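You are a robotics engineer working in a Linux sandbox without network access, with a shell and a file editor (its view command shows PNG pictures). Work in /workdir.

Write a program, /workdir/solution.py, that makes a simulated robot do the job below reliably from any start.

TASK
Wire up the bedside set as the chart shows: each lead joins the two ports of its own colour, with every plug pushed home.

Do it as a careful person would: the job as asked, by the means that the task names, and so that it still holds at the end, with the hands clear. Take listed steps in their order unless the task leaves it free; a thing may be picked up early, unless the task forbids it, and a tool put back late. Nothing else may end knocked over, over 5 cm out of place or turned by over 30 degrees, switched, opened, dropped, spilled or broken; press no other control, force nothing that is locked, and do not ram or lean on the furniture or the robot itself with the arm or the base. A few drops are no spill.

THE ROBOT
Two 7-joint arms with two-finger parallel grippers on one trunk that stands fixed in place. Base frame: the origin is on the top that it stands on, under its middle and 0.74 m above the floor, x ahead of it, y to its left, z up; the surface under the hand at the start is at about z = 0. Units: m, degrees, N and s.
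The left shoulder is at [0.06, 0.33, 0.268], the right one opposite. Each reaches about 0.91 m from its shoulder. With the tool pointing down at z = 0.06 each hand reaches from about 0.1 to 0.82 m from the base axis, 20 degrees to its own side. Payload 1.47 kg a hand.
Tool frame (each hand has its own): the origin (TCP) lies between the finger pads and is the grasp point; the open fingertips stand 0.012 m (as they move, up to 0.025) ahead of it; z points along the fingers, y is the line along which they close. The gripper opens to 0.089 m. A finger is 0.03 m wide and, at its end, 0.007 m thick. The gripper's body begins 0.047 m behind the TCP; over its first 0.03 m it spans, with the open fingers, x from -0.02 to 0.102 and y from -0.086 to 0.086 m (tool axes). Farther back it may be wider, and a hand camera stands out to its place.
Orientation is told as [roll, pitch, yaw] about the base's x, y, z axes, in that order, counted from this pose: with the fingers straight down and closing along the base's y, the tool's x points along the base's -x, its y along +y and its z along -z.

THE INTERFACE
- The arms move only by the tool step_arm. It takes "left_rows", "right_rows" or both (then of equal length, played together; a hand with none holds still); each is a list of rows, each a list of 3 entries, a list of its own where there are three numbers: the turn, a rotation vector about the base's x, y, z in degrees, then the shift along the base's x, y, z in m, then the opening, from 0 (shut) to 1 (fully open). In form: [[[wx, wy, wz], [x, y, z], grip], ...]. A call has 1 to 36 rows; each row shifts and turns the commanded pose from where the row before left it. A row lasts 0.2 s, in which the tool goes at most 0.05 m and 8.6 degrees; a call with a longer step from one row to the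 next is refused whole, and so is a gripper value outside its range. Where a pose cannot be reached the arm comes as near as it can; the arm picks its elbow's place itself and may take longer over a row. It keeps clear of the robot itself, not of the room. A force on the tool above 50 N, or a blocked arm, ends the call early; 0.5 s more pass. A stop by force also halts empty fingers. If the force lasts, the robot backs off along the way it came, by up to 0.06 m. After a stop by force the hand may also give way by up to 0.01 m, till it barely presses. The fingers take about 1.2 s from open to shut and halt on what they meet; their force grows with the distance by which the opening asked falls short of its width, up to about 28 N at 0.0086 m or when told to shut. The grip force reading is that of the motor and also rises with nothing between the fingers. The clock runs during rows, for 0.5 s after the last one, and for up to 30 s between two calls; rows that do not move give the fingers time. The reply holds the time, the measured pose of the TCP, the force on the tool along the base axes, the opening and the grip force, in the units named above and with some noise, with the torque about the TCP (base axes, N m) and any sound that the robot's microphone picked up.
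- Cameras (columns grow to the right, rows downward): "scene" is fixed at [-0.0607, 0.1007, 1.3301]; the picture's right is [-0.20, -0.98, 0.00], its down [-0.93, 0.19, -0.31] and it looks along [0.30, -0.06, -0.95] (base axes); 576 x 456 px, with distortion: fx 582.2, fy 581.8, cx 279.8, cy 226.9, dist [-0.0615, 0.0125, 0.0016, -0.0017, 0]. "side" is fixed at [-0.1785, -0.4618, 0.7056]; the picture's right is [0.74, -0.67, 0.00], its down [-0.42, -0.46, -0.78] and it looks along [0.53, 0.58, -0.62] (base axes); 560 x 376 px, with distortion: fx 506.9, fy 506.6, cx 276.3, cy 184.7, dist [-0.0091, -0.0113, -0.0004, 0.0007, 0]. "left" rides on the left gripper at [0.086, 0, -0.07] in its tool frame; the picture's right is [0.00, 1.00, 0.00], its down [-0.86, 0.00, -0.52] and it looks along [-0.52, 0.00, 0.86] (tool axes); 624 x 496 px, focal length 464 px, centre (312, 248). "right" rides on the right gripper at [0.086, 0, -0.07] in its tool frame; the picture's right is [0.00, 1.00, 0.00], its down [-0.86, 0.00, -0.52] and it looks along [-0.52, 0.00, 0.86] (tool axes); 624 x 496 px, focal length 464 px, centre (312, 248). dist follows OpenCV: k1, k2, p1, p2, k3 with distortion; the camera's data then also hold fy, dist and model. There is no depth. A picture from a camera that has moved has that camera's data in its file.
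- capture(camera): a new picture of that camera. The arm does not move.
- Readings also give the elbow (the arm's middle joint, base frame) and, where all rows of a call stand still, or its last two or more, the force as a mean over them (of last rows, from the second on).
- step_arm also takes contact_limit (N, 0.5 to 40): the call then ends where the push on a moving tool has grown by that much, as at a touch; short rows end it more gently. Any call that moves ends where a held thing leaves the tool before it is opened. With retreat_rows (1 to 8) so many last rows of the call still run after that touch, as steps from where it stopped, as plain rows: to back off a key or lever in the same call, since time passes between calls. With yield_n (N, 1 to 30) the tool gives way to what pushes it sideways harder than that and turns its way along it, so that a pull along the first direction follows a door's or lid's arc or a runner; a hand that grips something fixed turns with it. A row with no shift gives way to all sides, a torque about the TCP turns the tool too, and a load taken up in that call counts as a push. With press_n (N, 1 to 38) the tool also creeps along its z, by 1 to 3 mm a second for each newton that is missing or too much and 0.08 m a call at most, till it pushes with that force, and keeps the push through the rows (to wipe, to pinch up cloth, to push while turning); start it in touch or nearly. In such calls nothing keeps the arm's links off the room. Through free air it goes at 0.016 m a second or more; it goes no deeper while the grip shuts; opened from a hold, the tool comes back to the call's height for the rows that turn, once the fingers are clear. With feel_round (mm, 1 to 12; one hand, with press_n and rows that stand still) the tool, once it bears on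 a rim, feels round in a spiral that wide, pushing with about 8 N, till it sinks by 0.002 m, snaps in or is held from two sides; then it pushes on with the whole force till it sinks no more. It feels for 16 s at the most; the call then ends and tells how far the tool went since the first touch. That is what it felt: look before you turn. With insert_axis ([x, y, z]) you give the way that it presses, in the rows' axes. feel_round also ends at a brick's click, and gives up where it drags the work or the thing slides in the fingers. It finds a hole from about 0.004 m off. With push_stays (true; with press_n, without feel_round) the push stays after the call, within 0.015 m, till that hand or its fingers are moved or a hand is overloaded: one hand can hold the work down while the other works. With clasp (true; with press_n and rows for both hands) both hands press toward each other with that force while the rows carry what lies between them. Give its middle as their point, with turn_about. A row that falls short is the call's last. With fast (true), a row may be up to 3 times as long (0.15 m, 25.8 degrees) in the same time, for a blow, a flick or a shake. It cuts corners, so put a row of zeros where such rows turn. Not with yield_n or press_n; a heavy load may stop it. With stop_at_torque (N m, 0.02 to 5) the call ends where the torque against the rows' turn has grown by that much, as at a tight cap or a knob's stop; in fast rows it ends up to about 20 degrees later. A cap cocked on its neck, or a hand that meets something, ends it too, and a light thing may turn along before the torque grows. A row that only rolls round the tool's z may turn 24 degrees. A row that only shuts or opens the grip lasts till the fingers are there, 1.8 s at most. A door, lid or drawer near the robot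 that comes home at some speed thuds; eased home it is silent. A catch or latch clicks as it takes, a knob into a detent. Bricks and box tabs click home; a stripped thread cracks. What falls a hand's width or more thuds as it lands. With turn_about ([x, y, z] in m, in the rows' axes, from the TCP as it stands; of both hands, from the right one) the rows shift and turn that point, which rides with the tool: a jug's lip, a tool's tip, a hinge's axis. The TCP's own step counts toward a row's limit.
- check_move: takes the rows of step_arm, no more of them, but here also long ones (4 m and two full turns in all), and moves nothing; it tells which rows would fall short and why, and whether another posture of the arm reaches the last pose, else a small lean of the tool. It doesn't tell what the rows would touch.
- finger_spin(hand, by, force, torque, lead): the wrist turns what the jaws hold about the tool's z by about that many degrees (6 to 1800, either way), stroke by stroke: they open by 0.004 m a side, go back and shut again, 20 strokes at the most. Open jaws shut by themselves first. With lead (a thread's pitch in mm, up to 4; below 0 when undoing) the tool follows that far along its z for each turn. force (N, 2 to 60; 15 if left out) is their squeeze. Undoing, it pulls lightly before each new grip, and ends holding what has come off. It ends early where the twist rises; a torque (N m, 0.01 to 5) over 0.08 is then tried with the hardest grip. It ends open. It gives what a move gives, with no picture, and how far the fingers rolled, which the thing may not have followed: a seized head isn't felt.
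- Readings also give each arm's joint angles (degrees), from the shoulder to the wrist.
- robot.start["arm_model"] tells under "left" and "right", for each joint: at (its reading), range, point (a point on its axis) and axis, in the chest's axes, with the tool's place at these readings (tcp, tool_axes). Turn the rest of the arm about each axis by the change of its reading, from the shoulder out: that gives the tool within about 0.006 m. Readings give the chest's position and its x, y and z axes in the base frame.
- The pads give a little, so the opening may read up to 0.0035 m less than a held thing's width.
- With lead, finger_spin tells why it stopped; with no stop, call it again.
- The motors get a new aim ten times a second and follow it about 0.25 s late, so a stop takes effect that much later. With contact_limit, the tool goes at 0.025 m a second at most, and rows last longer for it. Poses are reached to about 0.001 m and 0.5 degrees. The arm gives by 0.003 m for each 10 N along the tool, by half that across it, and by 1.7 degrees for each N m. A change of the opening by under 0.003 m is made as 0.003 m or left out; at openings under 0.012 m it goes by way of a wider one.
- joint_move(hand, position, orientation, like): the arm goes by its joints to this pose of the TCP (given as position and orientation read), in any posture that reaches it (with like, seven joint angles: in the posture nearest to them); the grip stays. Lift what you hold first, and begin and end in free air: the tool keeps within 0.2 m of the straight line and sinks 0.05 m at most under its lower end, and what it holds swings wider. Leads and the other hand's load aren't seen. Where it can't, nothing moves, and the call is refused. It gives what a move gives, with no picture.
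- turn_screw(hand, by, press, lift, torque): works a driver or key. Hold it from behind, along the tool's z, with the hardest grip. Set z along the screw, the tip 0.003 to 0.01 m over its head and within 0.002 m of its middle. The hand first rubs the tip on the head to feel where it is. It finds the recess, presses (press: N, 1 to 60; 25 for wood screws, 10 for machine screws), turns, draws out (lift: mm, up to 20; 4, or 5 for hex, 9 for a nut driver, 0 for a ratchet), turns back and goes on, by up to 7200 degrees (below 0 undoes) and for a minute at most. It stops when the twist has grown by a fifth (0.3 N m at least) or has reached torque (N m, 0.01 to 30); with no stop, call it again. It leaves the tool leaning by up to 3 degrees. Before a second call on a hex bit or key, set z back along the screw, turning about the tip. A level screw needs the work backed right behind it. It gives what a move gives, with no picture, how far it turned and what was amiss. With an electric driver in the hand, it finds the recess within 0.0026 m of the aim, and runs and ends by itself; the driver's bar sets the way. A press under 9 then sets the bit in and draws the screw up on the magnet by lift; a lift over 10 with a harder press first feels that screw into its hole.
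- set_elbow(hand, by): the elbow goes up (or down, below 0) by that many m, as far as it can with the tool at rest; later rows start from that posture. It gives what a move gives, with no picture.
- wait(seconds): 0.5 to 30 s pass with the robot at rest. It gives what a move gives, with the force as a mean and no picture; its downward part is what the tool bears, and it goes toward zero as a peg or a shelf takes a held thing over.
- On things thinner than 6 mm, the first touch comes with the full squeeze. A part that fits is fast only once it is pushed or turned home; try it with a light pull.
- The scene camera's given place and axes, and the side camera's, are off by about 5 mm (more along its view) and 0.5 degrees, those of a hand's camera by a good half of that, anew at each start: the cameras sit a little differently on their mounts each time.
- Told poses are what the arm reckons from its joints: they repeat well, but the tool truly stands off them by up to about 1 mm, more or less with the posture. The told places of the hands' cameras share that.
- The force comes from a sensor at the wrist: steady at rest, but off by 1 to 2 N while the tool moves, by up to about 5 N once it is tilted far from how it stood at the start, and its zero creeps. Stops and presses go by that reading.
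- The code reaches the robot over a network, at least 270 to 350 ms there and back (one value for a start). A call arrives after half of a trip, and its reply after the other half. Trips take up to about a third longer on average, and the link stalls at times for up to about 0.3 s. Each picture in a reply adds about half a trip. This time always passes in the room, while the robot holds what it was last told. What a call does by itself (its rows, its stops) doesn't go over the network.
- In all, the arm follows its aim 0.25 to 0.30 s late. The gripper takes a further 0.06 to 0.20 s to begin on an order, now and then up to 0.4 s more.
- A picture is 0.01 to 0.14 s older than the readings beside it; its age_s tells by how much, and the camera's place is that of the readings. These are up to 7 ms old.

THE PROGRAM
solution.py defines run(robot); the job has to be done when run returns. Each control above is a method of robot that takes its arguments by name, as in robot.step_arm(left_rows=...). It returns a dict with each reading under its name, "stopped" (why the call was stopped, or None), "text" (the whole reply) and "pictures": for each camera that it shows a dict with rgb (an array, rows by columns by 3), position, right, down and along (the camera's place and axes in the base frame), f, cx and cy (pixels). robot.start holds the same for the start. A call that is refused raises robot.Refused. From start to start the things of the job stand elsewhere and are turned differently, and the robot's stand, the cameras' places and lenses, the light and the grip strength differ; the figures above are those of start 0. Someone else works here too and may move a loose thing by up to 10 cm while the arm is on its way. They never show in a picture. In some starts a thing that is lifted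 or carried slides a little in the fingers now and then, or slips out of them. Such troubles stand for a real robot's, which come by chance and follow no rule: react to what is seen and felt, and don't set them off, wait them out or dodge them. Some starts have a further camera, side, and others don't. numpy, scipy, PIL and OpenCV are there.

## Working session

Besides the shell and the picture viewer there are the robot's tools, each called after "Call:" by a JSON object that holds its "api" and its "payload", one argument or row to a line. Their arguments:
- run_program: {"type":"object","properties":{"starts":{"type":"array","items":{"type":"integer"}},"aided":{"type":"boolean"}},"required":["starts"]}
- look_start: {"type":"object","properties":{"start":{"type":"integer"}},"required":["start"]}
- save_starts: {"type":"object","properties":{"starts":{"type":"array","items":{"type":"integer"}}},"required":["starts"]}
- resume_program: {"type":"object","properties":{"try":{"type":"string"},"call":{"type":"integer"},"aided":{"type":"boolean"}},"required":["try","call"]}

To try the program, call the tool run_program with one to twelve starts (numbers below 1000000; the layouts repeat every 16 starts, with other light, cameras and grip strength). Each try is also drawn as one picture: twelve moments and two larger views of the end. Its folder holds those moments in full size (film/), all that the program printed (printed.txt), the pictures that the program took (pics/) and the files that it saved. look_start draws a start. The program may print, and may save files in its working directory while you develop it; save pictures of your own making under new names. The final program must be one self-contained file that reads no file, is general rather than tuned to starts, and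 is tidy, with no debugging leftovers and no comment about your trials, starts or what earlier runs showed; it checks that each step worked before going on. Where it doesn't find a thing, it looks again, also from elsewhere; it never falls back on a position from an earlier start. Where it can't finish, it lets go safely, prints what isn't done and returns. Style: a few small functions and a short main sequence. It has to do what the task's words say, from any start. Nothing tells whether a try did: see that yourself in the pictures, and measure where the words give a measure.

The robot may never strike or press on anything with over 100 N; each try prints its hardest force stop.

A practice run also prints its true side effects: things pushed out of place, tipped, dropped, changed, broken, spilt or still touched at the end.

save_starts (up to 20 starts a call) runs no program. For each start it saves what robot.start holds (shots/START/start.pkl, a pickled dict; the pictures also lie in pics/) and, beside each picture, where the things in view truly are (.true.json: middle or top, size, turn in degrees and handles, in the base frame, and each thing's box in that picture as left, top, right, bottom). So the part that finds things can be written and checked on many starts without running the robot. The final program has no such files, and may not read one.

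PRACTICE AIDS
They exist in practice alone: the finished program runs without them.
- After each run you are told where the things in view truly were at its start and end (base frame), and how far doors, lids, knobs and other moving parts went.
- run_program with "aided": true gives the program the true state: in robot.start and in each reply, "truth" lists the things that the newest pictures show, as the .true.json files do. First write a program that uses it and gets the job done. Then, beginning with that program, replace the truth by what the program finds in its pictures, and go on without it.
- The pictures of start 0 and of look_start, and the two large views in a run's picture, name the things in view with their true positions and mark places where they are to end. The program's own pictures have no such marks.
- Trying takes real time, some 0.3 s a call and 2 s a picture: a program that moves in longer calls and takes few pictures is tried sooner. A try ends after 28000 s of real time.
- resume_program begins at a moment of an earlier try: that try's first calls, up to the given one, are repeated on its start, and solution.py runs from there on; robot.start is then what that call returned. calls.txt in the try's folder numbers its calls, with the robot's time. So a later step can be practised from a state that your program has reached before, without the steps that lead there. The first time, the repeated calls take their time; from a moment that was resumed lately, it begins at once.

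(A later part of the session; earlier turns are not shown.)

```bash
cd /workdir && wc -l core.py dbg.py && sed -n 1,430p core.py
```

```text
  900 core.py
   70 dbg.py
  970 total
"""Wires up the bedside set: both plugs of every lead go home in the ports of its colour.

The hand cameras find the ports once and the loose plugs anew before every pick. A plug that
can't be taken where it lies is first moved to a free spot. Lengths in m, angles in degrees.
"""
from collections import Counter, namedtuple
from dataclasses import dataclass, field, replace
from itertools import product

import cv2
import numpy as np
from scipy.optimize import least_squares, minimize
from scipy.spatial import cKDTree
from scipy.spatial.transform import Rotation

# The leads and ports.
Kind = namedtuple("Kind", "label hue saturation width height nose boxy")
KINDS = {
    "red": Kind(1, 3, 0.42, 0.0125, 0.0125, 0.010, False),
    "yellow": Kind(2, 46, 0.50, 0.016, 0.014, 0.013, True),
    "green": Kind(3, 136, 0.32, 0.0125, 0.0125, 0.014, False),
    "blue": Kind(4, 221, 0.36, 0.016, 0.014, 0.013, True),
}
PLAIN, HIDDEN = 0, 5                # pixel labels beside those of the four colours
BODY, BOOT, CORD = 0.028, 0.010, 0.004
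PATCH, PATCH_HEIGHT = 0.028, 0.036  # the coloured square round a port, and roughly how high it sits
DEVICE_HEIGHT = 0.11

# The gripper.
DOWN = np.diag([-1.0, 1.0, -1.0])   # tool axes with the fingers straight down
FULL_OPENING = 0.089
TIP, HALF_FINGER = 0.0247, 0.0135   # a nearly shut fingertip: how far ahead of the TCP, half its width
OPEN_TIP = np.array([0.0129, 0.050, 0.012])  # near edge of a wide open fingertip, tool frame
GRIP_BACK = 0.007                   # the pads hold a plug this far behind the middle of its body
PUSH_LEAN = -8                      # leaning back keeps the gripper's body off the devices
HOVER = 0.16
UP, STILL = np.array([0.0, 0.0, 1.0]), np.zeros(3)
MAX_ROUNDS = 45


# ---------------------------------------------------------------- geometry

def turned(heading, lean=0.0):
    (ch, cl), (sh, sl) = np.cos(np.radians([heading, lean])), np.sin(np.radians([heading, lean]))
    return np.array([[ch * cl, -sh, ch * sl], [sh * cl, ch, sh * sl], [-sl, 0, cl]])


def direction(heading):
    return turned(heading)[:, 0]


def heading_of(vector):
    return np.degrees(np.arctan2(vector[1], vector[0]))


def wrapped(angle):
    return (angle + 180) % 360 - 180


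def level(point, height):
    return np.array([point[0], point[1], height])


def apart(a, b):
    """Distance as seen from above."""
    return np.linalg.norm((a - b)[..., :2], axis=-1)


def turn_between(axes, new_axes):
    return Rotation.from_matrix(new_axes @ axes.T).as_rotvec(degrees=True)


Pose = namedtuple("Pose", "position axes")


def tool_pose(position, heading, lean):
    return Pose(np.array(position), turned(heading, lean) @ DOWN)


def at_level(pose, height):
    return Pose(level(pose.position, height), pose.axes)


@dataclass(eq=False)
class Port:
    colour: str
    place: np.ndarray               # middle of the hole
    heading: float                  # the way in
    state: str = "empty"            # "empty", "loose" or "home"
    depth: float = 0.0018           # how far ahead of its seat the plug is seen when it is home
    mate: "Port" = None             # the port for the lead's other end
    setbacks: Counter = field(default_factory=Counter)

    @property
    def inward(self):
        return direction(self.heading)

    @property
    def seat(self):
        return self.place - self.inward * BODY / 2

    def gap(self, points):
        """How far points are in front of the devices."""
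        return (self.place - points) @ self.inward


@dataclass(eq=False)
class Plug:
    colour: str
    centre: np.ndarray              # middle of its body
    heading: float                  # the way its nose points
    match: float
    cord: list                      # points along the cord, from the plug on
    port: Port = None


# ---------------------------------------------------------------- pictures

def colour_labels(rgb):
    """Labels each pixel by lead colour, with the table top as the grey reference."""
    smooth = cv2.GaussianBlur(rgb.astype(np.float32), (0, 0), 0.7)
    table = np.median(smooth[: len(rgb) // 2: 4, ::4].reshape(-1, 3), axis=0)
    hue, saturation, value = cv2.split(cv2.cvtColor(smooth / np.maximum(table, 1), cv2.COLOR_RGB2HSV))
    labels = np.where(value < 0.33, HIDDEN, PLAIN).astype(np.uint8)
    for kind in KINDS.values():
        strong = (saturation > kind.saturation) & (saturation * value > 0.14)
        labels[strong & (np.abs(wrapped(hue - kind.hue)) < 20)] = kind.label
    return labels


class View:
    """A hand camera's picture: its colour labels and its geometry in the base frame."""

    def __init__(self, picture, shift=(0, 0, 0)):
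        self.axes = np.array([picture["right"], picture["down"], picture["along"]])
        self.origin = np.array(picture["position"]) + shift @ self.axes
        self.focal, self.centre = picture["f"], np.array([picture["cx"], picture["cy"]])
        self.labels = colour_labels(picture["rgb"])

    def scale(self, points):
        """Pixels per metre at the points."""
        return self.focal / np.maximum((points - self.origin) @ self.axes[2], 0.01)

    def project(self, points):
        return self.centre + (points - self.origin) @ self.axes[:2].T * self.scale(points)[..., None]

    def ray(self, pixels):
        return (pixels - self.centre) / self.focal @ self.axes[:2] + self.axes[2]

    def at_height(self, pixels, height):
        ray = self.ray(pixels)
        return self.origin + ray * ((height - self.origin[2]) / np.minimum(ray[..., 2], -0.05))[..., None]

    def mask(self, colour):
        return (self.labels == KINDS[colour].label).astype(np.uint8)

    def paint(self, image, corners, value):
        cv2.fillConvexPoly(image, np.round(self.project(corners)).astype(np.int32), value)

    def hide_patch(self, port):
        square = np.array([[0, -1, -1], [0, -1, 1], [0, 1, 1], [0, 1, -1]]) * (PATCH / 2 + 0.004)
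        self.paint(self.labels, port.place + square @ turned(port.heading).T, HIDDEN)

    def evidence(self, colour):
        """Per pixel: 1 for this colour, -1 for plain background, 0 where something may hide it."""
        image = self.mask(colour).astype(np.float32) - (self.labels == PLAIN)
        image[[0, -1]] = image[:, [0, -1]] = 0
        return cv2.GaussianBlur(image, (0, 0), 0.8)


def pixels_of(mask):
    return np.argwhere(mask)[:, ::-1]


def fingertip_pixels(pictures):
    """The open fingertips: the ends of the two areas that stay dark in all of the pictures."""
    brightest = np.max([picture["rgb"].max(axis=2) for picture in pictures], axis=0)
    grey = cv2.GaussianBlur(brightest.astype(np.float32), (0, 0), 0.8)
    dark = grey < 0.7 * np.percentile(grey, 4) + 0.3 * np.median(grey)
    _, areas, stats, _ = cv2.connectedComponentsWithStats(dark.astype(np.uint8))
    tips = []
    for area in np.argsort(-stats[1:, cv2.CC_STAT_AREA])[:2] + 1:
        rows, columns = np.nonzero(areas == area)
        end = np.argmax(np.bincount(rows) >= 12)
        tips.append((columns[(rows >= end) & (rows < end + 4)].mean(), end))
    return np.array(sorted(tips))


def port_sightings(view, colour):
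    """Squares of this colour with a hole in them, each as (rough place, ray origin, ray)."""
    contours, tree = cv2.findContours(view.mask(colour), cv2.RETR_CCOMP, cv2.CHAIN_APPROX_NONE)
    least, most = (0.1, 0.5) if KINDS[colour].boxy else (0.015, 0.18)
    for number, contour in enumerate(contours):
        outer, hole = tree[0, number, 3], cv2.moments(contour)
        if outer >= 0 and hole["m00"] >= 6:
            pixel = np.array([hole["m10"], hole["m01"]]) / hole["m00"]
            place, ray = view.at_height(pixel, PATCH_HEIGHT), view.ray(pixel)
            patch = cv2.contourArea(contours[outer])
            if 0.35 < patch / (PATCH * view.scale(place)) ** 2 < 1.4 and least < hole["m00"] / patch < most:
                yield place, view.origin, ray / np.linalg.norm(ray)


def port_places(views, colour):
    """Where the rays of two or more sightings cross; the two best seen of such places."""
    sightings, places = [s for view in views for s in port_sightings(view, colour)], []
    groups = [[s for s in sightings if apart(s[0], seed[0]) < 0.018] for seed in sightings]
    for group in sorted((group for group in groups if len(group) > 1), key=len, reverse=True):
        across = [np.eye(3) - np.outer(ray, ray) for _, _, ray in group]
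        place = np.linalg.lstsq(sum(across), sum(a @ s[1] for a, s in zip(across, group)), rcond=None)[0]
        if abs(place[2] - PATCH_HEIGHT) < 0.015 and all(apart(place, other) > PATCH for other in places):
            places.append(place)
    return places[:2]


def plug_parts(kind):
    """Corner points of a plug's body and boot, about the body's middle, with x toward the nose."""
    angles = np.radians(np.arange(0, 360, 30))
    circle = np.column_stack([np.cos(angles), np.sin(angles)])
    section = np.clip(1.3 * circle, -1, 1) if kind.boxy else circle

    def ring(x, shape, width, height):
        return np.column_stack([np.full(len(shape), x), shape * [width / 2, height / 2]])

    body = [ring(x, section, kind.width, kind.height) for x in (-BODY / 2, BODY / 2)]
    boot = [ring(-BODY / 2, circle, 0.008, 0.008), ring(-BODY / 2 - BOOT, circle, 0.0055, 0.0055)]
    return np.array([np.vstack(body), np.vstack(boot)])


PARTS = {colour: plug_parts(kind) for colour, kind in KINDS.items()}


def outline_match(view, evidence, colour, centre, heading):
    """Mean evidence (-1 to 1) under the outline that a plug in this pose would have."""
    middle = view.project(centre)
    if np.any(middle < 0) or np.any(middle > np.array(evidence.shape[::-1]) - 1):
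        return -1.0
    outlines = view.project(centre + PARTS[colour] @ turned(heading).T) - middle
    half = int(min(np.abs(outlines).max(), 200)) + 3
    cover = np.zeros((2 * half + 1, 2 * half + 1), np.uint8)
    for outline in np.round((outlines + half) * 16).astype(np.int32):
        cv2.fillConvexPoly(cover, cv2.convexHull(outline), 255, cv2.LINE_AA, 4)
    return float((cv2.getRectSubPix(evidence, cover.shape, tuple(middle)) * cover).sum() / cover.sum())


def trace_cord(view, colour, centre, heading):
    """Follows the cord from a lying plug's boot on, also under cords that cross it."""
    points = view.at_height(pixels_of(view.mask(colour)), CORD / 2)
    tree, way = cKDTree(points), -direction(heading)
    cord = [level(centre + way * (BODY / 2 + BOOT), CORD / 2)]
    while len(cord) < 28:
        ahead = tree.query_ball_point([cord[-1] + way * leap for leap in (0.006, 0.012, 0.018)], 0.0048)
        near = next((near for near in ahead if len(near) >= 5), None)
        if near is None:
            break
        cord.append(points[near].mean(axis=0))
        way = direction(heading_of(cord[-1] - cord[-2]))
    return cord


def fit_plug(view, colour, guess, headings):
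    """The plug lying on the table that best explains the picture near a guess."""
    evidence, height = view.evidence(colour), KINDS[colour].height / 2

    def misfit(pose):
        return -outline_match(view, evidence, colour, level(pose, height), pose[2])

    simplex = np.vstack([np.zeros(3), np.diag([0.003, 0.003, 10])])
    poses = sorted((level(guess, heading) for heading in headings), key=misfit)[:4]
    fits = [minimize(misfit, pose, method="Nelder-Mead",
                     options={"initial_simplex": pose + simplex, "maxfev": 120}) for pose in poses]
    best = min(fits, key=lambda fit: fit.fun)
    centre, heading = level(best.x, height), wrapped(best.x[2])
    return Plug(colour, centre, heading, -best.fun, trace_cord(view, colour, centre, heading))


def seen_ahead(view, colour, centre, heading):
    """How far ahead of this pose a plug's rear half is seen, or None if no plug is there."""
    evidence = view.evidence(colour)
    front = np.array([[0, -1, 0], [0, 1, 0], [2, 1, 0], [2, -1, 0]]) * 0.03
    view.paint(evidence, centre + front @ turned(heading).T, 0)
    offsets = np.arange(-0.014, 0.008, 0.00025)
    matches = np.array([outline_match(view, evidence, colour, centre + offset * direction(heading), heading)
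                        for offset in offsets])
    offset = offsets[matches > matches.max() - 0.004].mean()
    return offset if matches.max() > 0.12 and offset > -0.012 else None


def is_loose(plug, view, ports):
    """Whether a fit is a plug on the table, and neither a plugged one nor a mark on a device."""
    plugged = [view.at_height(view.project(port.seat + ahead * port.inward), plug.centre[2])
               for port in ports if port.state != "empty" for ahead in (-0.01, 0, 0.01, 0.02)]
    return (plug.match > 0.25 and len(plug.cord) > 2 and ports[0].gap(plug.centre) > -0.12
            and ports[0].gap(np.array(plug.cord)).max() > 0.025
            and all(apart(plug.centre, place) > 0.012 for place in plugged))


def lying_plugs(views, ports):
    """The loose plugs of the lead for this pair of ports, each paired with an empty port."""
    colour, empty = ports[0].colour, [port for port in ports if port.state == "empty"]
    found, plugs = [], []
    for view in views if empty else []:
        thick = cv2.GaussianBlur(view.mask(colour).astype(np.float32), (0, 0), 0.004 * view.focal / view.origin[2])
        for pixel in pixels_of((thick > 0.48) & (thick == cv2.dilate(thick, np.ones((11, 11))))):
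            plug = fit_plug(view, colour, view.at_height(pixel, KINDS[colour].height / 2), range(0, 360, 30))
            if is_loose(plug, view, ports):
                found.append(plug)
    for plug in sorted(found, key=lambda plug: -plug.match):
        if len(plugs) < len(empty) and all(apart(plug.centre, other.centre) > 0.02 for other in plugs):
            plugs.append(plug)
    if len(plugs) == 1:
        empty = [min(empty, key=lambda port: apart(port.place, plugs[0].centre))]
    for plug, port in zip(sorted(plugs, key=lambda p: p.centre[1]), sorted(empty, key=lambda p: p.place[1])):
        plug.port = port
    return plugs


def clutter(views, ports, plug):
    """Points on all leads but for this plug and its own stretch of cord; plugged cords hang high."""
    own = [(plug.centre + x * direction(plug.heading), KINDS[plug.colour].width / 2 + 0.0065)
           for x in (-0.011, 0, 0.011)] + [(point, 0.0065) for point in plug.cord]
    points = []
    for view, colour in product(views, KINDS):
        mask = view.mask(colour)
        for centre, radius in own if colour == plug.colour else []:
            cv2.circle(mask, tuple(int(round(v)) for v in view.project(centre)), int(radius * view.scale(centre)) + 1, 0, -1)
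        pixels = pixels_of(cv2.morphologyEx(mask, cv2.MORPH_OPEN, np.ones((2, 2))))[::2]
        height = np.full(len(pixels), CORD)
        for port in ports:
            if port.colour == colour and port.state != "empty":
                away = apart(view.at_height(pixels, port.place[2]), port.place)
                height = np.maximum(height, np.interp(away, [0.06, 0.17], [port.place[2], CORD]))
        points.append(view.at_height(pixels, height))
    return np.vstack(points)


# ---------------------------------------------------------------- the arms

class Arm:
    """An arm's kinematics, worked out for many postures (rows of seven joint angles) at once."""

    def __init__(self, start, name):
        model = start["arm_model"][name]
        self.side = 1 if name == "left" else -1
        self.rest, self.limits = np.array(model["at"]), np.array(model["range"])
        self.points = np.vstack([model["point"], model["tcp"]]) + start["chest position"]
        self.joint_axes, self.tool_axes = np.array(model["axis"]), np.array(model["tool_axes"]).T
        self.shoulder = self.points[0]
        self.outer_limit = self.side * self.shoulder[1] + 0.05  # the joints stay within this, off the side walls

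    def frames(self, postures):
        """The places of the joints and the TCP, the joints' axes and the tool's axes."""
        turn, points, axes = np.eye(3), [np.tile(self.shoulder, (len(postures), 1))], []
        for n, angles in enumerate((postures - self.rest).T):
            turn = turn @ Rotation.from_rotvec(np.outer(angles, self.joint_axes[n]), degrees=True).as_matrix()
            axes.append(turn @ self.joint_axes[n])
            points.append(points[-1] + turn @ (self.points[n + 1] - self.points[n]))
        return np.stack(points, axis=1), np.stack(axes, axis=1), turn @ self.tool_axes

    def strain(self, postures, points):
        """Grows near the joints' limits, the side walls and the camera mast; infinite if too near."""
        to_limits = np.minimum(postures - self.limits[:, 0], self.limits[:, 1] - postures) - 5
        to_wall = self.outer_limit - self.side * points[:, 3:5, 1]
        to_mast = apart(np.linspace(points[:, 3], points[:, 4], 4, axis=1), STILL) - 0.2
        ease = np.hstack([to_limits / 10, to_wall / 0.04, to_mast / 0.04])
        return np.where(ease < 0, np.inf, np.maximum(1 - ease, 0) ** 2).sum(axis=1)

    def follow(self, postures, poses):
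        """Leads postures through poses with the least joint motion, as rows do: (postures, worst strain)."""
        worst = np.zeros(len(postures))
        for position, axes in poses:
            for _ in range(25):
                points, joint_axes, tool_axes = self.frames(postures)
                worst = np.maximum(worst, self.strain(postures, points))
                turn = Rotation.from_matrix(axes @ tool_axes.swapaxes(1, 2)).as_rotvec()
                error = np.hstack([position - points[:, 7], turn])
                steps = np.linalg.norm(error * [25, 25, 25, 4, 4, 4], axis=1)
                if steps.max() < 0.03:
                    break
                jacobian = np.dstack([np.cross(joint_axes, points[:, 7:] - points[:, :7]), joint_axes])
                change = (error / np.maximum(steps, 1)[:, None])[:, None] @ np.linalg.pinv(jacobian, 0.01)
                postures = postures + np.degrees(change[:, 0])
            worst[steps >= 0.03] = np.inf
        return postures, worst

    def bearing(self, position):
        """How far the arm has to swing inward to face a point."""
        return -self.side * heading_of(position - self.shoulder)

    def best_posture(self, poses):
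        """The posture at the first pose from which rows lead most easily through the others, or None."""
        bearing, heading = self.bearing(poses[0].position), heading_of(-poses[0].axes[:, 0])
        swivels = np.arange(-72.0, 73, 12)
        seeds = np.array([[bearing + s, -30, -s, 135, 0, 60, bearing + self.side * heading - 180] for s in swivels])
        postures = wrapped(self.follow(seeds, poses[:1])[0])
        cost = self.follow(postures, poses)[1] + np.abs(swivels) / 200
        return postures[cost.argmin()] if np.isfinite(cost.min()) else None

    def reaches(self, poses):
        return self.best_posture(poses) is not None


class Hand:
    """One arm with its gripper and camera; keeps track of the commanded pose (aim)."""

    def __init__(self, robot, name):
        self.robot, self.name, self.arm = robot, name, Arm(robot.start, name)
        self.opening, self.parked, self.other = FULL_OPENING, False, None
        self.camera_shift = np.zeros(3)
        self.read(robot.start)
        self.aim, self.aim_axes = self.position, self.axes
        self.first_sight = View(robot.start["pictures"][name]), self.position, self.axes

    def read(self, reply):
        self.reply = reply
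        self.position = np.array(reply[f"{self.name}_position"])
        self.axes = Rotation.from_euler("xyz", reply[f"{self.name}_orientation"], degrees=True).as_matrix() @ DOWN
        self.width = reply[f"{self.name}_grip_width"]

    def expect(self, reply, position, axes):
        """Takes in the reply to a move toward this pose; tells whether the tool got there."""
        self.read(reply)
        arrived = (not reply["stopped"] and np.linalg.norm(self.position - position) < 0.004
                   and Rotation.from_matrix(self.axes @ axes.T).magnitude() < np.radians(3))
        self.aim, self.aim_axes = (position, axes) if arrived else (self.position, self.axes)
        return arrived

    def row(self, turn, shift):
        return [turn.tolist(), shift.tolist(), float(self.opening / FULL_OPENING)]

    def step(self, turn, shift, count, **options):
```

```bash
cd /workdir && sed -n 430,900p core.py
```

```text
    def step(self, turn, shift, count, **options):
        rows = [self.row(turn / count, shift / count)] * count
        reply = self.robot.step_arm(**{f"{self.name}_rows": rows}, **options)
        axes = Rotation.from_rotvec(turn, degrees=True).as_matrix() @ self.aim_axes
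        return self.expect(reply, self.aim + shift, axes)

    def move(self, position, axes=None, pace=0.025, **options):
        """Goes straight to a pose, by at most pace in a row; tells whether it arrived."""
        turn, shift = STILL if axes is None else turn_between(self.aim_axes, axes), position - self.aim
        count = int(max(np.linalg.norm(shift) / pace, np.linalg.norm(turn) / 8)) + 1
        return self.step(turn, shift, min(count, 36), **options)

    def grip(self, opening):
        self.opening = opening
        self.step(STILL, STILL, 1)

    def can_follow(self, poses):
        """The robot's own word on whether rows lead through these poses."""
        rows = [self.row(turn_between(a.axes, b.axes), b.position - a.position)
                for a, b in zip([Pose(self.aim, self.aim_axes)] + poses, poses)]
        return "every row is in reach" in self.robot.check_move(**{f"{self.name}_rows": rows})["text"]

    def travel(self, pose, then=()):
        """Goes through free air to a pose, in a posture fit for the poses that follow; tells whether it arrived."""
        posture = self.arm.best_posture([pose, *then])
        if posture is None:
            return False
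        self.parked = False
        orientation = Rotation.from_matrix(pose.axes @ DOWN).as_euler("xyz", degrees=True)
        try:
            reply = self.robot.joint_move(hand=self.name, position=pose.position.tolist(),
                                          orientation=orientation.tolist(), like=posture.tolist())
        except self.robot.Refused:
            return False
        return self.expect(reply, *pose)

    def park(self):
        if not self.parked:
            self.parked = self.travel(tool_pose([0.40, self.arm.side * 0.29, 0.58], self.arm.side * 30, 0))

    def withdraw(self, opening):
        """Lets go and rises clear; where a taut cord clings to the fingers, gives way to it first."""
        self.grip(opening)
        back = level(self.aim_axes[:, 0], 0)
        self.move(self.aim + 0.04 * UP + 0.003 * back, contact_limit=3)
        for _ in range(6):
            pull = level(self.reply[f"{self.name}_ft_force"], 0)
            if np.linalg.norm(pull) > 2.5:
                self.move(self.aim + 0.015 * direction(heading_of(pull)), contact_limit=4)
            if self.move(level(self.aim + 0.01 * back, HOVER), contact_limit=3):
                break
        else:
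            self.move(level(self.aim, HOVER), pace=0.003)
        self.grip(FULL_OPENING)

    def picture(self):
        return self.robot.capture(camera=self.name)["pictures"][self.name]

    def look(self, ports=()):
        view = View(self.picture(), self.camera_shift)
        for port in ports:
            view.hide_patch(port)
        return view

    def calibrate(self, pictures):
        """Finds how far the camera sits off its told place from where it sees the open fingertips."""
        (view, position, axes), tips = self.first_sight, fingertip_pixels(pictures)
        points = position + OPEN_TIP * [[1, -1, 1], [1, 1, 1]] @ axes.T
        if len(tips) == 2:
            fit = least_squares(lambda shift: (view.project(points - shift @ view.axes) - tips).ravel(), np.zeros(3))
            if np.abs(fit.fun).max() < 6 and np.linalg.norm(fit.x) < 0.018:
                self.camera_shift = fit.x


# ---------------------------------------------------------------- choosing what to take, and how

@dataclass(eq=False)
class Grasp:
    hand: Hand
    style: str                      # "insert", or to move it first: "carry" (by the plug), "drag" (by the cord)
    point: np.ndarray               # on the lead, between the pads
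    along: float                    # heading of the lead there
    skew: float                     # the fingers' heading against it
    lean: float
    width: float
    cost: float = 0.0
    end: Pose = None                # where the tool lets go again

    @property
    def heading(self):
        return wrapped(self.along + self.skew)

    @property
    def opening(self):
        return max(self.width + 0.009, 0.015) + 2 * HALF_FINGER * abs(np.sin(np.radians(self.skew)))

    def pose(self, point, heading):
        """The tool's pose that has the held point here; on the table, the fingertips just clear it."""
        axes = turned(heading, self.lean) @ DOWN
        rise = -TIP * axes[2, 2] + HALF_FINGER * abs(axes[2, 0]) + 0.0007 - self.point[2]
        return Pose(point + axes[:, 2] * rise / axes[2, 2], axes)

    @property
    def start(self):
        return self.pose(self.point, self.heading)

    @property
    def carry_height(self):
        return self.start.position[2] + (0.012 if self.style == "drag" else 0.05)

    def seated(self, port):
        return self.pose(port.seat - GRIP_BACK * port.inward, port.heading)

    def route(self, end):
        """The poses that the tool goes through, from above the lead to above where it lets go."""
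        run_up = 0.06 * end.axes[:, 0] if self.style == "insert" else 0
        return [at_level(self.start, HOVER), self.start, at_level(self.start, self.carry_height),
                Pose(level(end.position + run_up, self.carry_height), end.axes), end, at_level(end, HOVER)]


def clear_of_devices(grasp, port):
    (position, axes), side = grasp.start, grasp.opening / 2
    corners = np.array([[-HALF_FINGER, side + 0.008, TIP], [-0.016, side + 0.03, -0.02],
                        [-0.02, 0.06, -0.05], [0.11, 0.06, -0.05], [-0.04, 0.02, -0.08]])
    corners = position + np.vstack([corners, corners * [1, -1, 1]]) @ axes.T
    return port.gap(corners[corners[:, 2] < DEVICE_HEIGHT]).min() > 0.004


def crowding(grasp, points):
    """A cost for other things where the fingers go, or across the nose of a plug that is to go in."""
    along, across, _ = ((points - grasp.point) @ turned(grasp.heading)).T
    beside = np.abs(across) - grasp.opening / 2 - 0.006 - 0.25 * points[:, 2]
    room = np.maximum(np.abs(along) - HALF_FINGER - 0.002, beside)
    if grasp.style == "insert":
        room = np.minimum(room, np.maximum(np.abs(along - 0.015) - 0.022, np.abs(across) - grasp.width / 2))
    least = np.sort(np.append(room, [1, 1, 1]))[2] * 1000
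    return np.clip(2 - least, 0, 4) + 0.3 * max(-least, 0)


def holds(plug):
    """Where a plug's lead may be held: (style, point, heading there, width, lean, cost)."""
    width, way, cord = KINDS[plug.colour].width, direction(plug.heading), plug.cord
    yield "insert", plug.centre - GRIP_BACK * way, plug.heading, width, PUSH_LEAN, 0.0
    for back, lean in product((GRIP_BACK, 0.016), (PUSH_LEAN, 0, 18, 30)):
        yield "carry", plug.centre - back * way, plug.heading, width, lean, 1.0 + 20 * back + 0.02 * abs(lean)
    for n in range(2, len(cord) - 2, 2):
        yield "drag", cord[n], heading_of(cord[n - 2] - cord[n + 2]), CORD, 0, 1.7 + 0.1 * n


def grasps(hands, plug, points):
    """All ways for these hands to take a plug's lead, the most promising first."""
    port, options = plug.port, []
    points = points[apart(points, plug.centre) < 0.23]
    for (style, point, along, width, lean, cost), hand, skew in product(holds(plug), hands, range(-24, 25, 8)):
        grasp = Grasp(hand, style, point, along, skew, lean, width)
        if 0.1 < apart(point, hand.arm.shoulder) < 0.72 and clear_of_devices(grasp, port):
            bearing = hand.arm.bearing(point)
            stretch = 0.004 * bearing + 0.15 * max(bearing - 58, 0)
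            grasp.cost = cost + 0.03 * abs(skew) + stretch + crowding(grasp, points) + port.setbacks[hand.name, style]
            options.append(grasp)
    return sorted(options, key=lambda grasp: grasp.cost)


def room_around(places, points):
    """For each row of places, how far the nearest of the points is from them."""
    return cKDTree(np.vstack([points[:, :2], [9, 9]])).query(places[..., :2])[0].min(axis=-1)


def free_spot(grasp, plug, points, turn):
    """Where to let go for the plug to lie clear before its port, turned by so much: (cost, tool's pose)."""
    port, mate = plug.port, plug.port.mate
    grid = np.array(list(product(np.arange(-0.21, -0.055, 0.01), np.arange(-0.15, 0.155, 0.01), [0])))
    spots = level(port.place, plug.centre[2]) + grid @ turned(port.heading).T
    ends = spots + turned(turn) @ (grasp.point - plug.centre)
    shifts, lengths = ends - grasp.point, apart(ends, grasp.point)
    outlines = spots[:, None] + np.outer(np.linspace(-0.03, 0.03, 5), direction(plug.heading + turn))
    costs = 100 * np.maximum(0.035 - room_around(outlines, points), 0)
    costs += 5 * apart(grid, np.array([-0.08, 0, 0])) + 3 * lengths + 0.02 * abs(plug.heading + turn - port.heading)
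    costs += 50 * np.maximum(0.26 - apart(ends, grasp.hand.arm.shoulder), 0)
    if mate.state != "empty":
        tether = max(apart(port.place, mate.place) + 0.04, apart(plug.centre, mate.seat) - 0.02)
        costs += 100 * np.maximum(apart(spots, mate.seat) - tether, 0)
    if grasp.style == "drag":
        pulled = shifts @ direction(heading_of(grasp.point - plug.centre))
        ways = grasp.point + shifts[:, None] * np.linspace(0.2, 1, 8)[:, None]
        costs += 100 * np.maximum(np.maximum(0.03, 0.75 * lengths) - pulled, 0)
        costs += 150 * np.maximum(0.025 - room_around(ways, points[points[:, 2] > 0.007]), 0)
    return costs.min(), grasp.pose(ends[costs.argmin()], grasp.along + turn)


def end_choices(grasp, plug, points):
    """Where this grasp may take the plug, each as (cost, tool's pose)."""
    if grasp.style == "insert":
        yield 0, grasp.seated(plug.port)
    elif grasp.hand.arm.reaches([at_level(grasp.start, HOVER), grasp.start]):
        for part in (1, 0.5, 0):
            yield free_spot(grasp, plug, points, part * wrapped(plug.port.heading - plug.heading))


def best_grasp(options, plug, points):
    """The cheapest of the options that the arm can see through to the end, or None."""
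    best = None
    for grasp in options:
        if best and grasp.cost > best.cost - 0.5:
            break
        for cost, end in end_choices(grasp, plug, points):
            if best and grasp.cost + cost >= best.cost:
                break
            if grasp.hand.arm.reaches(grasp.route(end)):
                best = replace(grasp, cost=grasp.cost + cost, end=end)
    return best


def covered_plugs(plug, plugs):
    """How many other plugs the cord is likely to come to lie on once this plug is in."""
    port, mate = plug.port, plug.port.mate
    end, heading = next(((p.centre, p.heading) for p in plugs if p.port is mate), (mate.seat, mate.heading))
    bow, t = 0.09 + 0.5 * apart(port.place, mate.place), np.linspace(0, 1, 50)[:, None]
    curve = ((1 - t) ** 3 * port.seat + 3 * t * (1 - t) ** 2 * (port.seat - bow * port.inward)
             + 3 * t ** 2 * (1 - t) * (end - bow * direction(heading)) + t ** 3 * end)
    curve = np.vstack([curve[:25], port.place - t * 0.12 * port.inward])
    return sum(apart(curve, p.centre).min() < 0.032 for p in plugs if p.colour != plug.colour)


def next_pick(hands, views, plugs, ports):
    """The plug to deal with next and its grasp: first those that must be moved, then those near the devices."""
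    picks = []
    for plug in plugs:
        points = clutter(views, ports, plug)
        options = grasps(hands, plug, points)
        grasp = best_grasp(options, plug, points)
        if grasp:
            rank = grasp.cost + 4 * plug.port.gap(plug.centre)
            if grasp.style == "insert":
                rank += 3 * covered_plugs(plug, plugs)
            elif not best_grasp([option for option in options if option.style == "insert"], plug, points):
                rank -= 5
            picks.append((rank, plug, grasp))
    return min(picks, key=lambda pick: pick[0])[1:] if picks else (None, None)


# ---------------------------------------------------------------- handling a plug

def pinched(grasp):
    """Whether the fingers are as far apart as the thing that they should hold."""
    excess = grasp.hand.width - grasp.width
    return -0.003 < excess < 0.005 if grasp.style == "drag" else -0.0013 < excess < 0.0009


def aim_again(plug, planned, ports):
    """Looks at the plug from close by; gives its grasp anew, or None if it can't be had as planned."""
    hand, port = planned.hand, plug.port
    above, axes = at_level(planned.pose(plug.centre - 0.01 * direction(planned.heading), planned.heading), HOVER)
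    if not (hand.travel(Pose(above - port.inward * max(0.03 - port.gap(above), 0), axes))
            or hand.travel(at_level(planned.start, HOVER))):
        return None
    view = hand.look(ports)
    seen = replace(fit_plug(view, plug.colour, plug.centre, [plug.heading]), port=port)
    if seen.match < 0.3:
        return None
    points = clutter([view], ports, seen)
    return best_grasp([grasp for grasp in grasps([hand], seen, points) if grasp.cost < planned.cost + 3], seen, points)


def take(grasp):
    """Lowers the fingers till they touch the table and shuts them; tells whether they hold the lead."""
    hand, position = grasp.hand, grasp.start.position
    above, *route = grasp.route(grasp.end)
    hand.grip(grasp.opening)
    if not (hand.travel(above, route) and hand.can_follow(route) and hand.move(position + 0.055 * UP)):
        return False
    if hand.move(position + 0.008 * UP, pace=0.005, contact_limit=4):
        hand.move(position - 0.003 * UP, pace=0.002, contact_limit=3)
    if abs(hand.position[2] - position[2]) > 0.003:
        return False
    hand.move(level(position, min(hand.position[2] + 0.0007, position[2] + 0.001)))
    hand.grip(0)
    return pinched(grasp)


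def lift(grasp, port):
    hand = grasp.hand
    return hand.move(level(hand.aim - 0.005 * port.inward, grasp.carry_height), contact_limit=6) and pinched(grasp)


def lay_down(hand, pose):
    """Takes what the hand holds to a spot, or not quite as far as the cords let it, and sets it on the table."""
    back = direction(heading_of(hand.aim - pose.position))
    if not hand.move(*at_level(pose, hand.aim[2]), contact_limit=4):
        hand.move(hand.aim + 0.015 * back, contact_limit=4)
    if hand.width > CORD / 2:
        hand.move(level(hand.aim, pose.position[2] + 0.001), pace=0.004, contact_limit=4)


def bring_to_port(grasp, port):
    """Carries the plug to just before its port; tells whether it is there and still held rightly."""
    hand, (home, axes) = grasp.hand, grasp.end
    if not (hand.move(hand.aim - port.inward * max(0.075 - port.gap(hand.aim), 0), contact_limit=5)
            and hand.move(level(home - 0.06 * port.inward, hand.aim[2]), axes, contact_limit=5)):
        return False
    slid = seen_ahead(hand.look(), port.colour, port.seat + hand.position - home, port.heading)
    if not pinched(grasp) or slid is None or abs(slid - 0.001) > 0.004:
        return False
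    return hand.move(home - (KINDS[port.colour].nose + 0.009) * port.inward, contact_limit=5)


def press_on(hand, port):
    """Pushes a plug that is in its hole, letting it find its own line; tells whether it snapped home."""
    hand.step(STILL, STILL, 15, press_n=22, insert_axis=port.inward.tolist(), yield_n=1)
    return "snap" in hand.reply["text"]


def push_home(grasp, port):
    """Feels for the hole and pushes the plug in; tells whether it snapped home."""
    hand, home, nose = grasp.hand, grasp.end.position, KINDS[port.colour].nose
    hand.move(home - (nose - 0.004) * port.inward, pace=0.003, contact_limit=3)
    hand.step(STILL, STILL, 10, press_n=28, feel_round=min(4 + 2 * port.setbacks["push"], 8),
              insert_axis=port.inward.tolist(), turn_about=(port.place - home).tolist())
    port.setbacks["push"] += 1
    inside = (home - hand.position) @ port.inward < nose - 0.004
    return "snap" in hand.reply["text"] or (inside and press_on(hand, port))


def take_back(grasp, port):
    """Draws the plug away from its port and lays it down before it, for a fresh grip."""
    hand = grasp.hand
    hand.move(hand.aim - port.inward * max(0.055 - port.gap(hand.aim), 0), pace=0.004, contact_limit=20)
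    hand.move(level(hand.aim, grasp.carry_height), contact_limit=5)
    lay_down(hand, grasp.pose(level(port.seat - 0.07 * port.inward, grasp.point[2]), port.heading))


def hand_for(hands, port):
    return min(hands, key=lambda hand: apart(hand.arm.shoulder, port.place))


def inspect(hands, port, ports, snapped=False):
    """Sees from close above whether the port has a plug, and as deep as when it snapped home."""
    hand = hand_for(hands, port)
    hand.other.park()
    hand.travel(tool_pose(level(port.place - 0.035 * port.inward, HOVER), port.heading, 18))
    depth = seen_ahead(hand.look(ports), port.colour, port.seat, port.heading)
    if snapped and depth is not None:
        port.depth = max(depth, -0.001)
    port.state = "empty" if depth is None else "home" if depth > port.depth - 0.0008 else "loose"
    return depth


def work_on(hands, plug, planned, ports):
    """One pick: plugs the plug in, or moves it to where it can be taken. Tells whether it got hold of it."""
    hand, port = planned.hand, plug.port
    hand.other.park()
    grasp = aim_again(plug, planned, ports)
    held = bool(grasp) and take(grasp)
    snapped = False
    if held and not lift(grasp, port):
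        lay_down(hand, grasp.start)
    elif held and grasp.style == "insert":
        snapped = bring_to_port(grasp, port) and push_home(grasp, port)
        if not snapped:
            take_back(grasp, port)
    elif held:
        lay_down(hand, grasp.end)
    if grasp:
        hand.withdraw(grasp.opening)
    if held and grasp.style == "insert":
        inspect(hands, port, ports, snapped)
    if port.state == "empty":
        port.setbacks[hand.name, (grasp or planned).style] += 1
    print(f"{port.colour} plug, {hand.name} hand, {grasp.style if held else 'no hold'}: its port is {port.state}")
    return held


def push_again(hands, port, ports):
    """Takes hold of a plug that sits short of home and pushes it on; if that fails twice, takes it out."""
    hand, kind = hand_for(hands, port), KINDS[port.colour]
    depth = inspect(hands, port, ports)
    if port.state != "loose":
        return
    grasp = Grasp(hand, "insert", kind.height / 2 * UP, port.heading, 0, PUSH_LEAN, kind.width)
    home = grasp.seated(port)
    hold = Pose(home.position + min(depth - 0.001, -0.001) * port.inward, home.axes)
    hand.grip(grasp.opening)
    snapped = False
    if hand.travel(at_level(hold, HOVER), [hold, home]) and hand.move(hold.position, pace=0.005, contact_limit=4):
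        hand.grip(0)
        snapped = press_on(hand, port)
        port.setbacks["press"] += not snapped
        if not snapped and port.setbacks["press"] % 2 == 0:
            take_back(grasp, port)
    hand.withdraw(grasp.opening)
    inspect(hands, port, ports, snapped)
    print(f"{port.colour} plug pushed again: its port is {port.state}")


# ---------------------------------------------------------------- the job

def survey(hand, ahead, inward):
    """Views of the devices' fronts from four places low before them."""
    side, pictures = hand.arm.side, []
    hand.other.park()
    for y in (0.32, 0.22, 0.12, 0.02):
        hand.travel(tool_pose([0.30 + 0.1 * y + ahead, side * (y - inward), 0.18], side * 65 * y, -18))
        pictures.append(hand.picture())
    hand.calibrate(pictures)
    return [View(picture, hand.camera_shift) for picture in pictures]


def find_ports(hands):
    """Looks along the devices, if need be again from other places; gives all ports or none."""
    views = []
    for ahead, inward in ((0, 0), (-0.03, 0.06), (0.04, 0.03)):
        views += [view for hand in hands for view in survey(hand, ahead, inward)]
        found = [(colour, place) for colour in KINDS for place in port_places(views, colour)]
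        if len(found) == 2 * len(KINDS):
            places = np.array([place for _, place in found])
            heading = -np.degrees(np.arctan(np.polyfit(places[:, 1], places[:, 0], 1)[0]))
            ports = [Port(colour, place, heading) for colour, place in found]
            for first, second in zip(ports[::2], ports[1::2]):
                first.mate, second.mate = second, first
            return ports
    return []


def look_over(hands, ports, misses):
    """Both hands look down on the table; after rounds without success, from somewhere else."""
    ahead, spread = ((0, 0.17), (-0.05, 0.12), (0.04, 0.21), (-0.08, 0.2))[misses % 4]
    middle = (min(ports, key=lambda p: p.place[1]).place + max(ports, key=lambda p: p.place[1]).place) / 2
    for hand in sorted(hands, key=lambda hand: hand.parked):
        offset = turned(ports[0].heading) @ [ahead - 0.09, hand.arm.side * spread, 0]
        hand.travel(tool_pose(level(middle + offset, 0.36), ports[0].heading, 18))
    return [hand.look(ports) for hand in hands]


def all_home(hands, ports):
    """The last check: a close look at every port."""
    for port in sorted(ports, key=lambda port: port.place[1]):
        inspect(hands, port, ports)
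    return all(port.state == "home" for port in ports)


def wire_up(hands, ports):
    for hand in hands:
        outermost = max(hand.arm.side * port.place[1] for port in ports)
        hand.arm.outer_limit = max(hand.arm.outer_limit, outermost + 0.2)
    misses = 0
    for _ in range(MAX_ROUNDS):
        loose = [port for port in ports if port.state == "loose"]
        if loose:
            push_again(hands, loose[0], ports)
        elif any(port.state == "empty" for port in ports):
            views = look_over(hands, ports, misses)
            plugs = [plug for port in ports[::2] for plug in lying_plugs(views, [port, port.mate])]
            plug, grasp = next_pick(hands, views, plugs, ports)
            misses = 0 if plug and work_on(hands, plug, grasp, ports) else misses + 1
        elif all_home(hands, ports):
            return


def run(robot):
    hands = [Hand(robot, "left"), Hand(robot, "right")]
    hands[0].other, hands[1].other = hands[1], hands[0]
    ports = find_ports(hands)
    if ports:
        wire_up(hands, ports)
    for hand in hands:
        hand.park()
    undone = [f"{port.colour} port at y = {port.place[1]:.2f} is {port.state}" for port in ports if port.state != "home"]
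    if not ports or undone:
        print("Not done:", "; ".join(undone) or "the ports were not all found, so no lead is plugged in")
    else:
        print("All eight plugs are home.")
```

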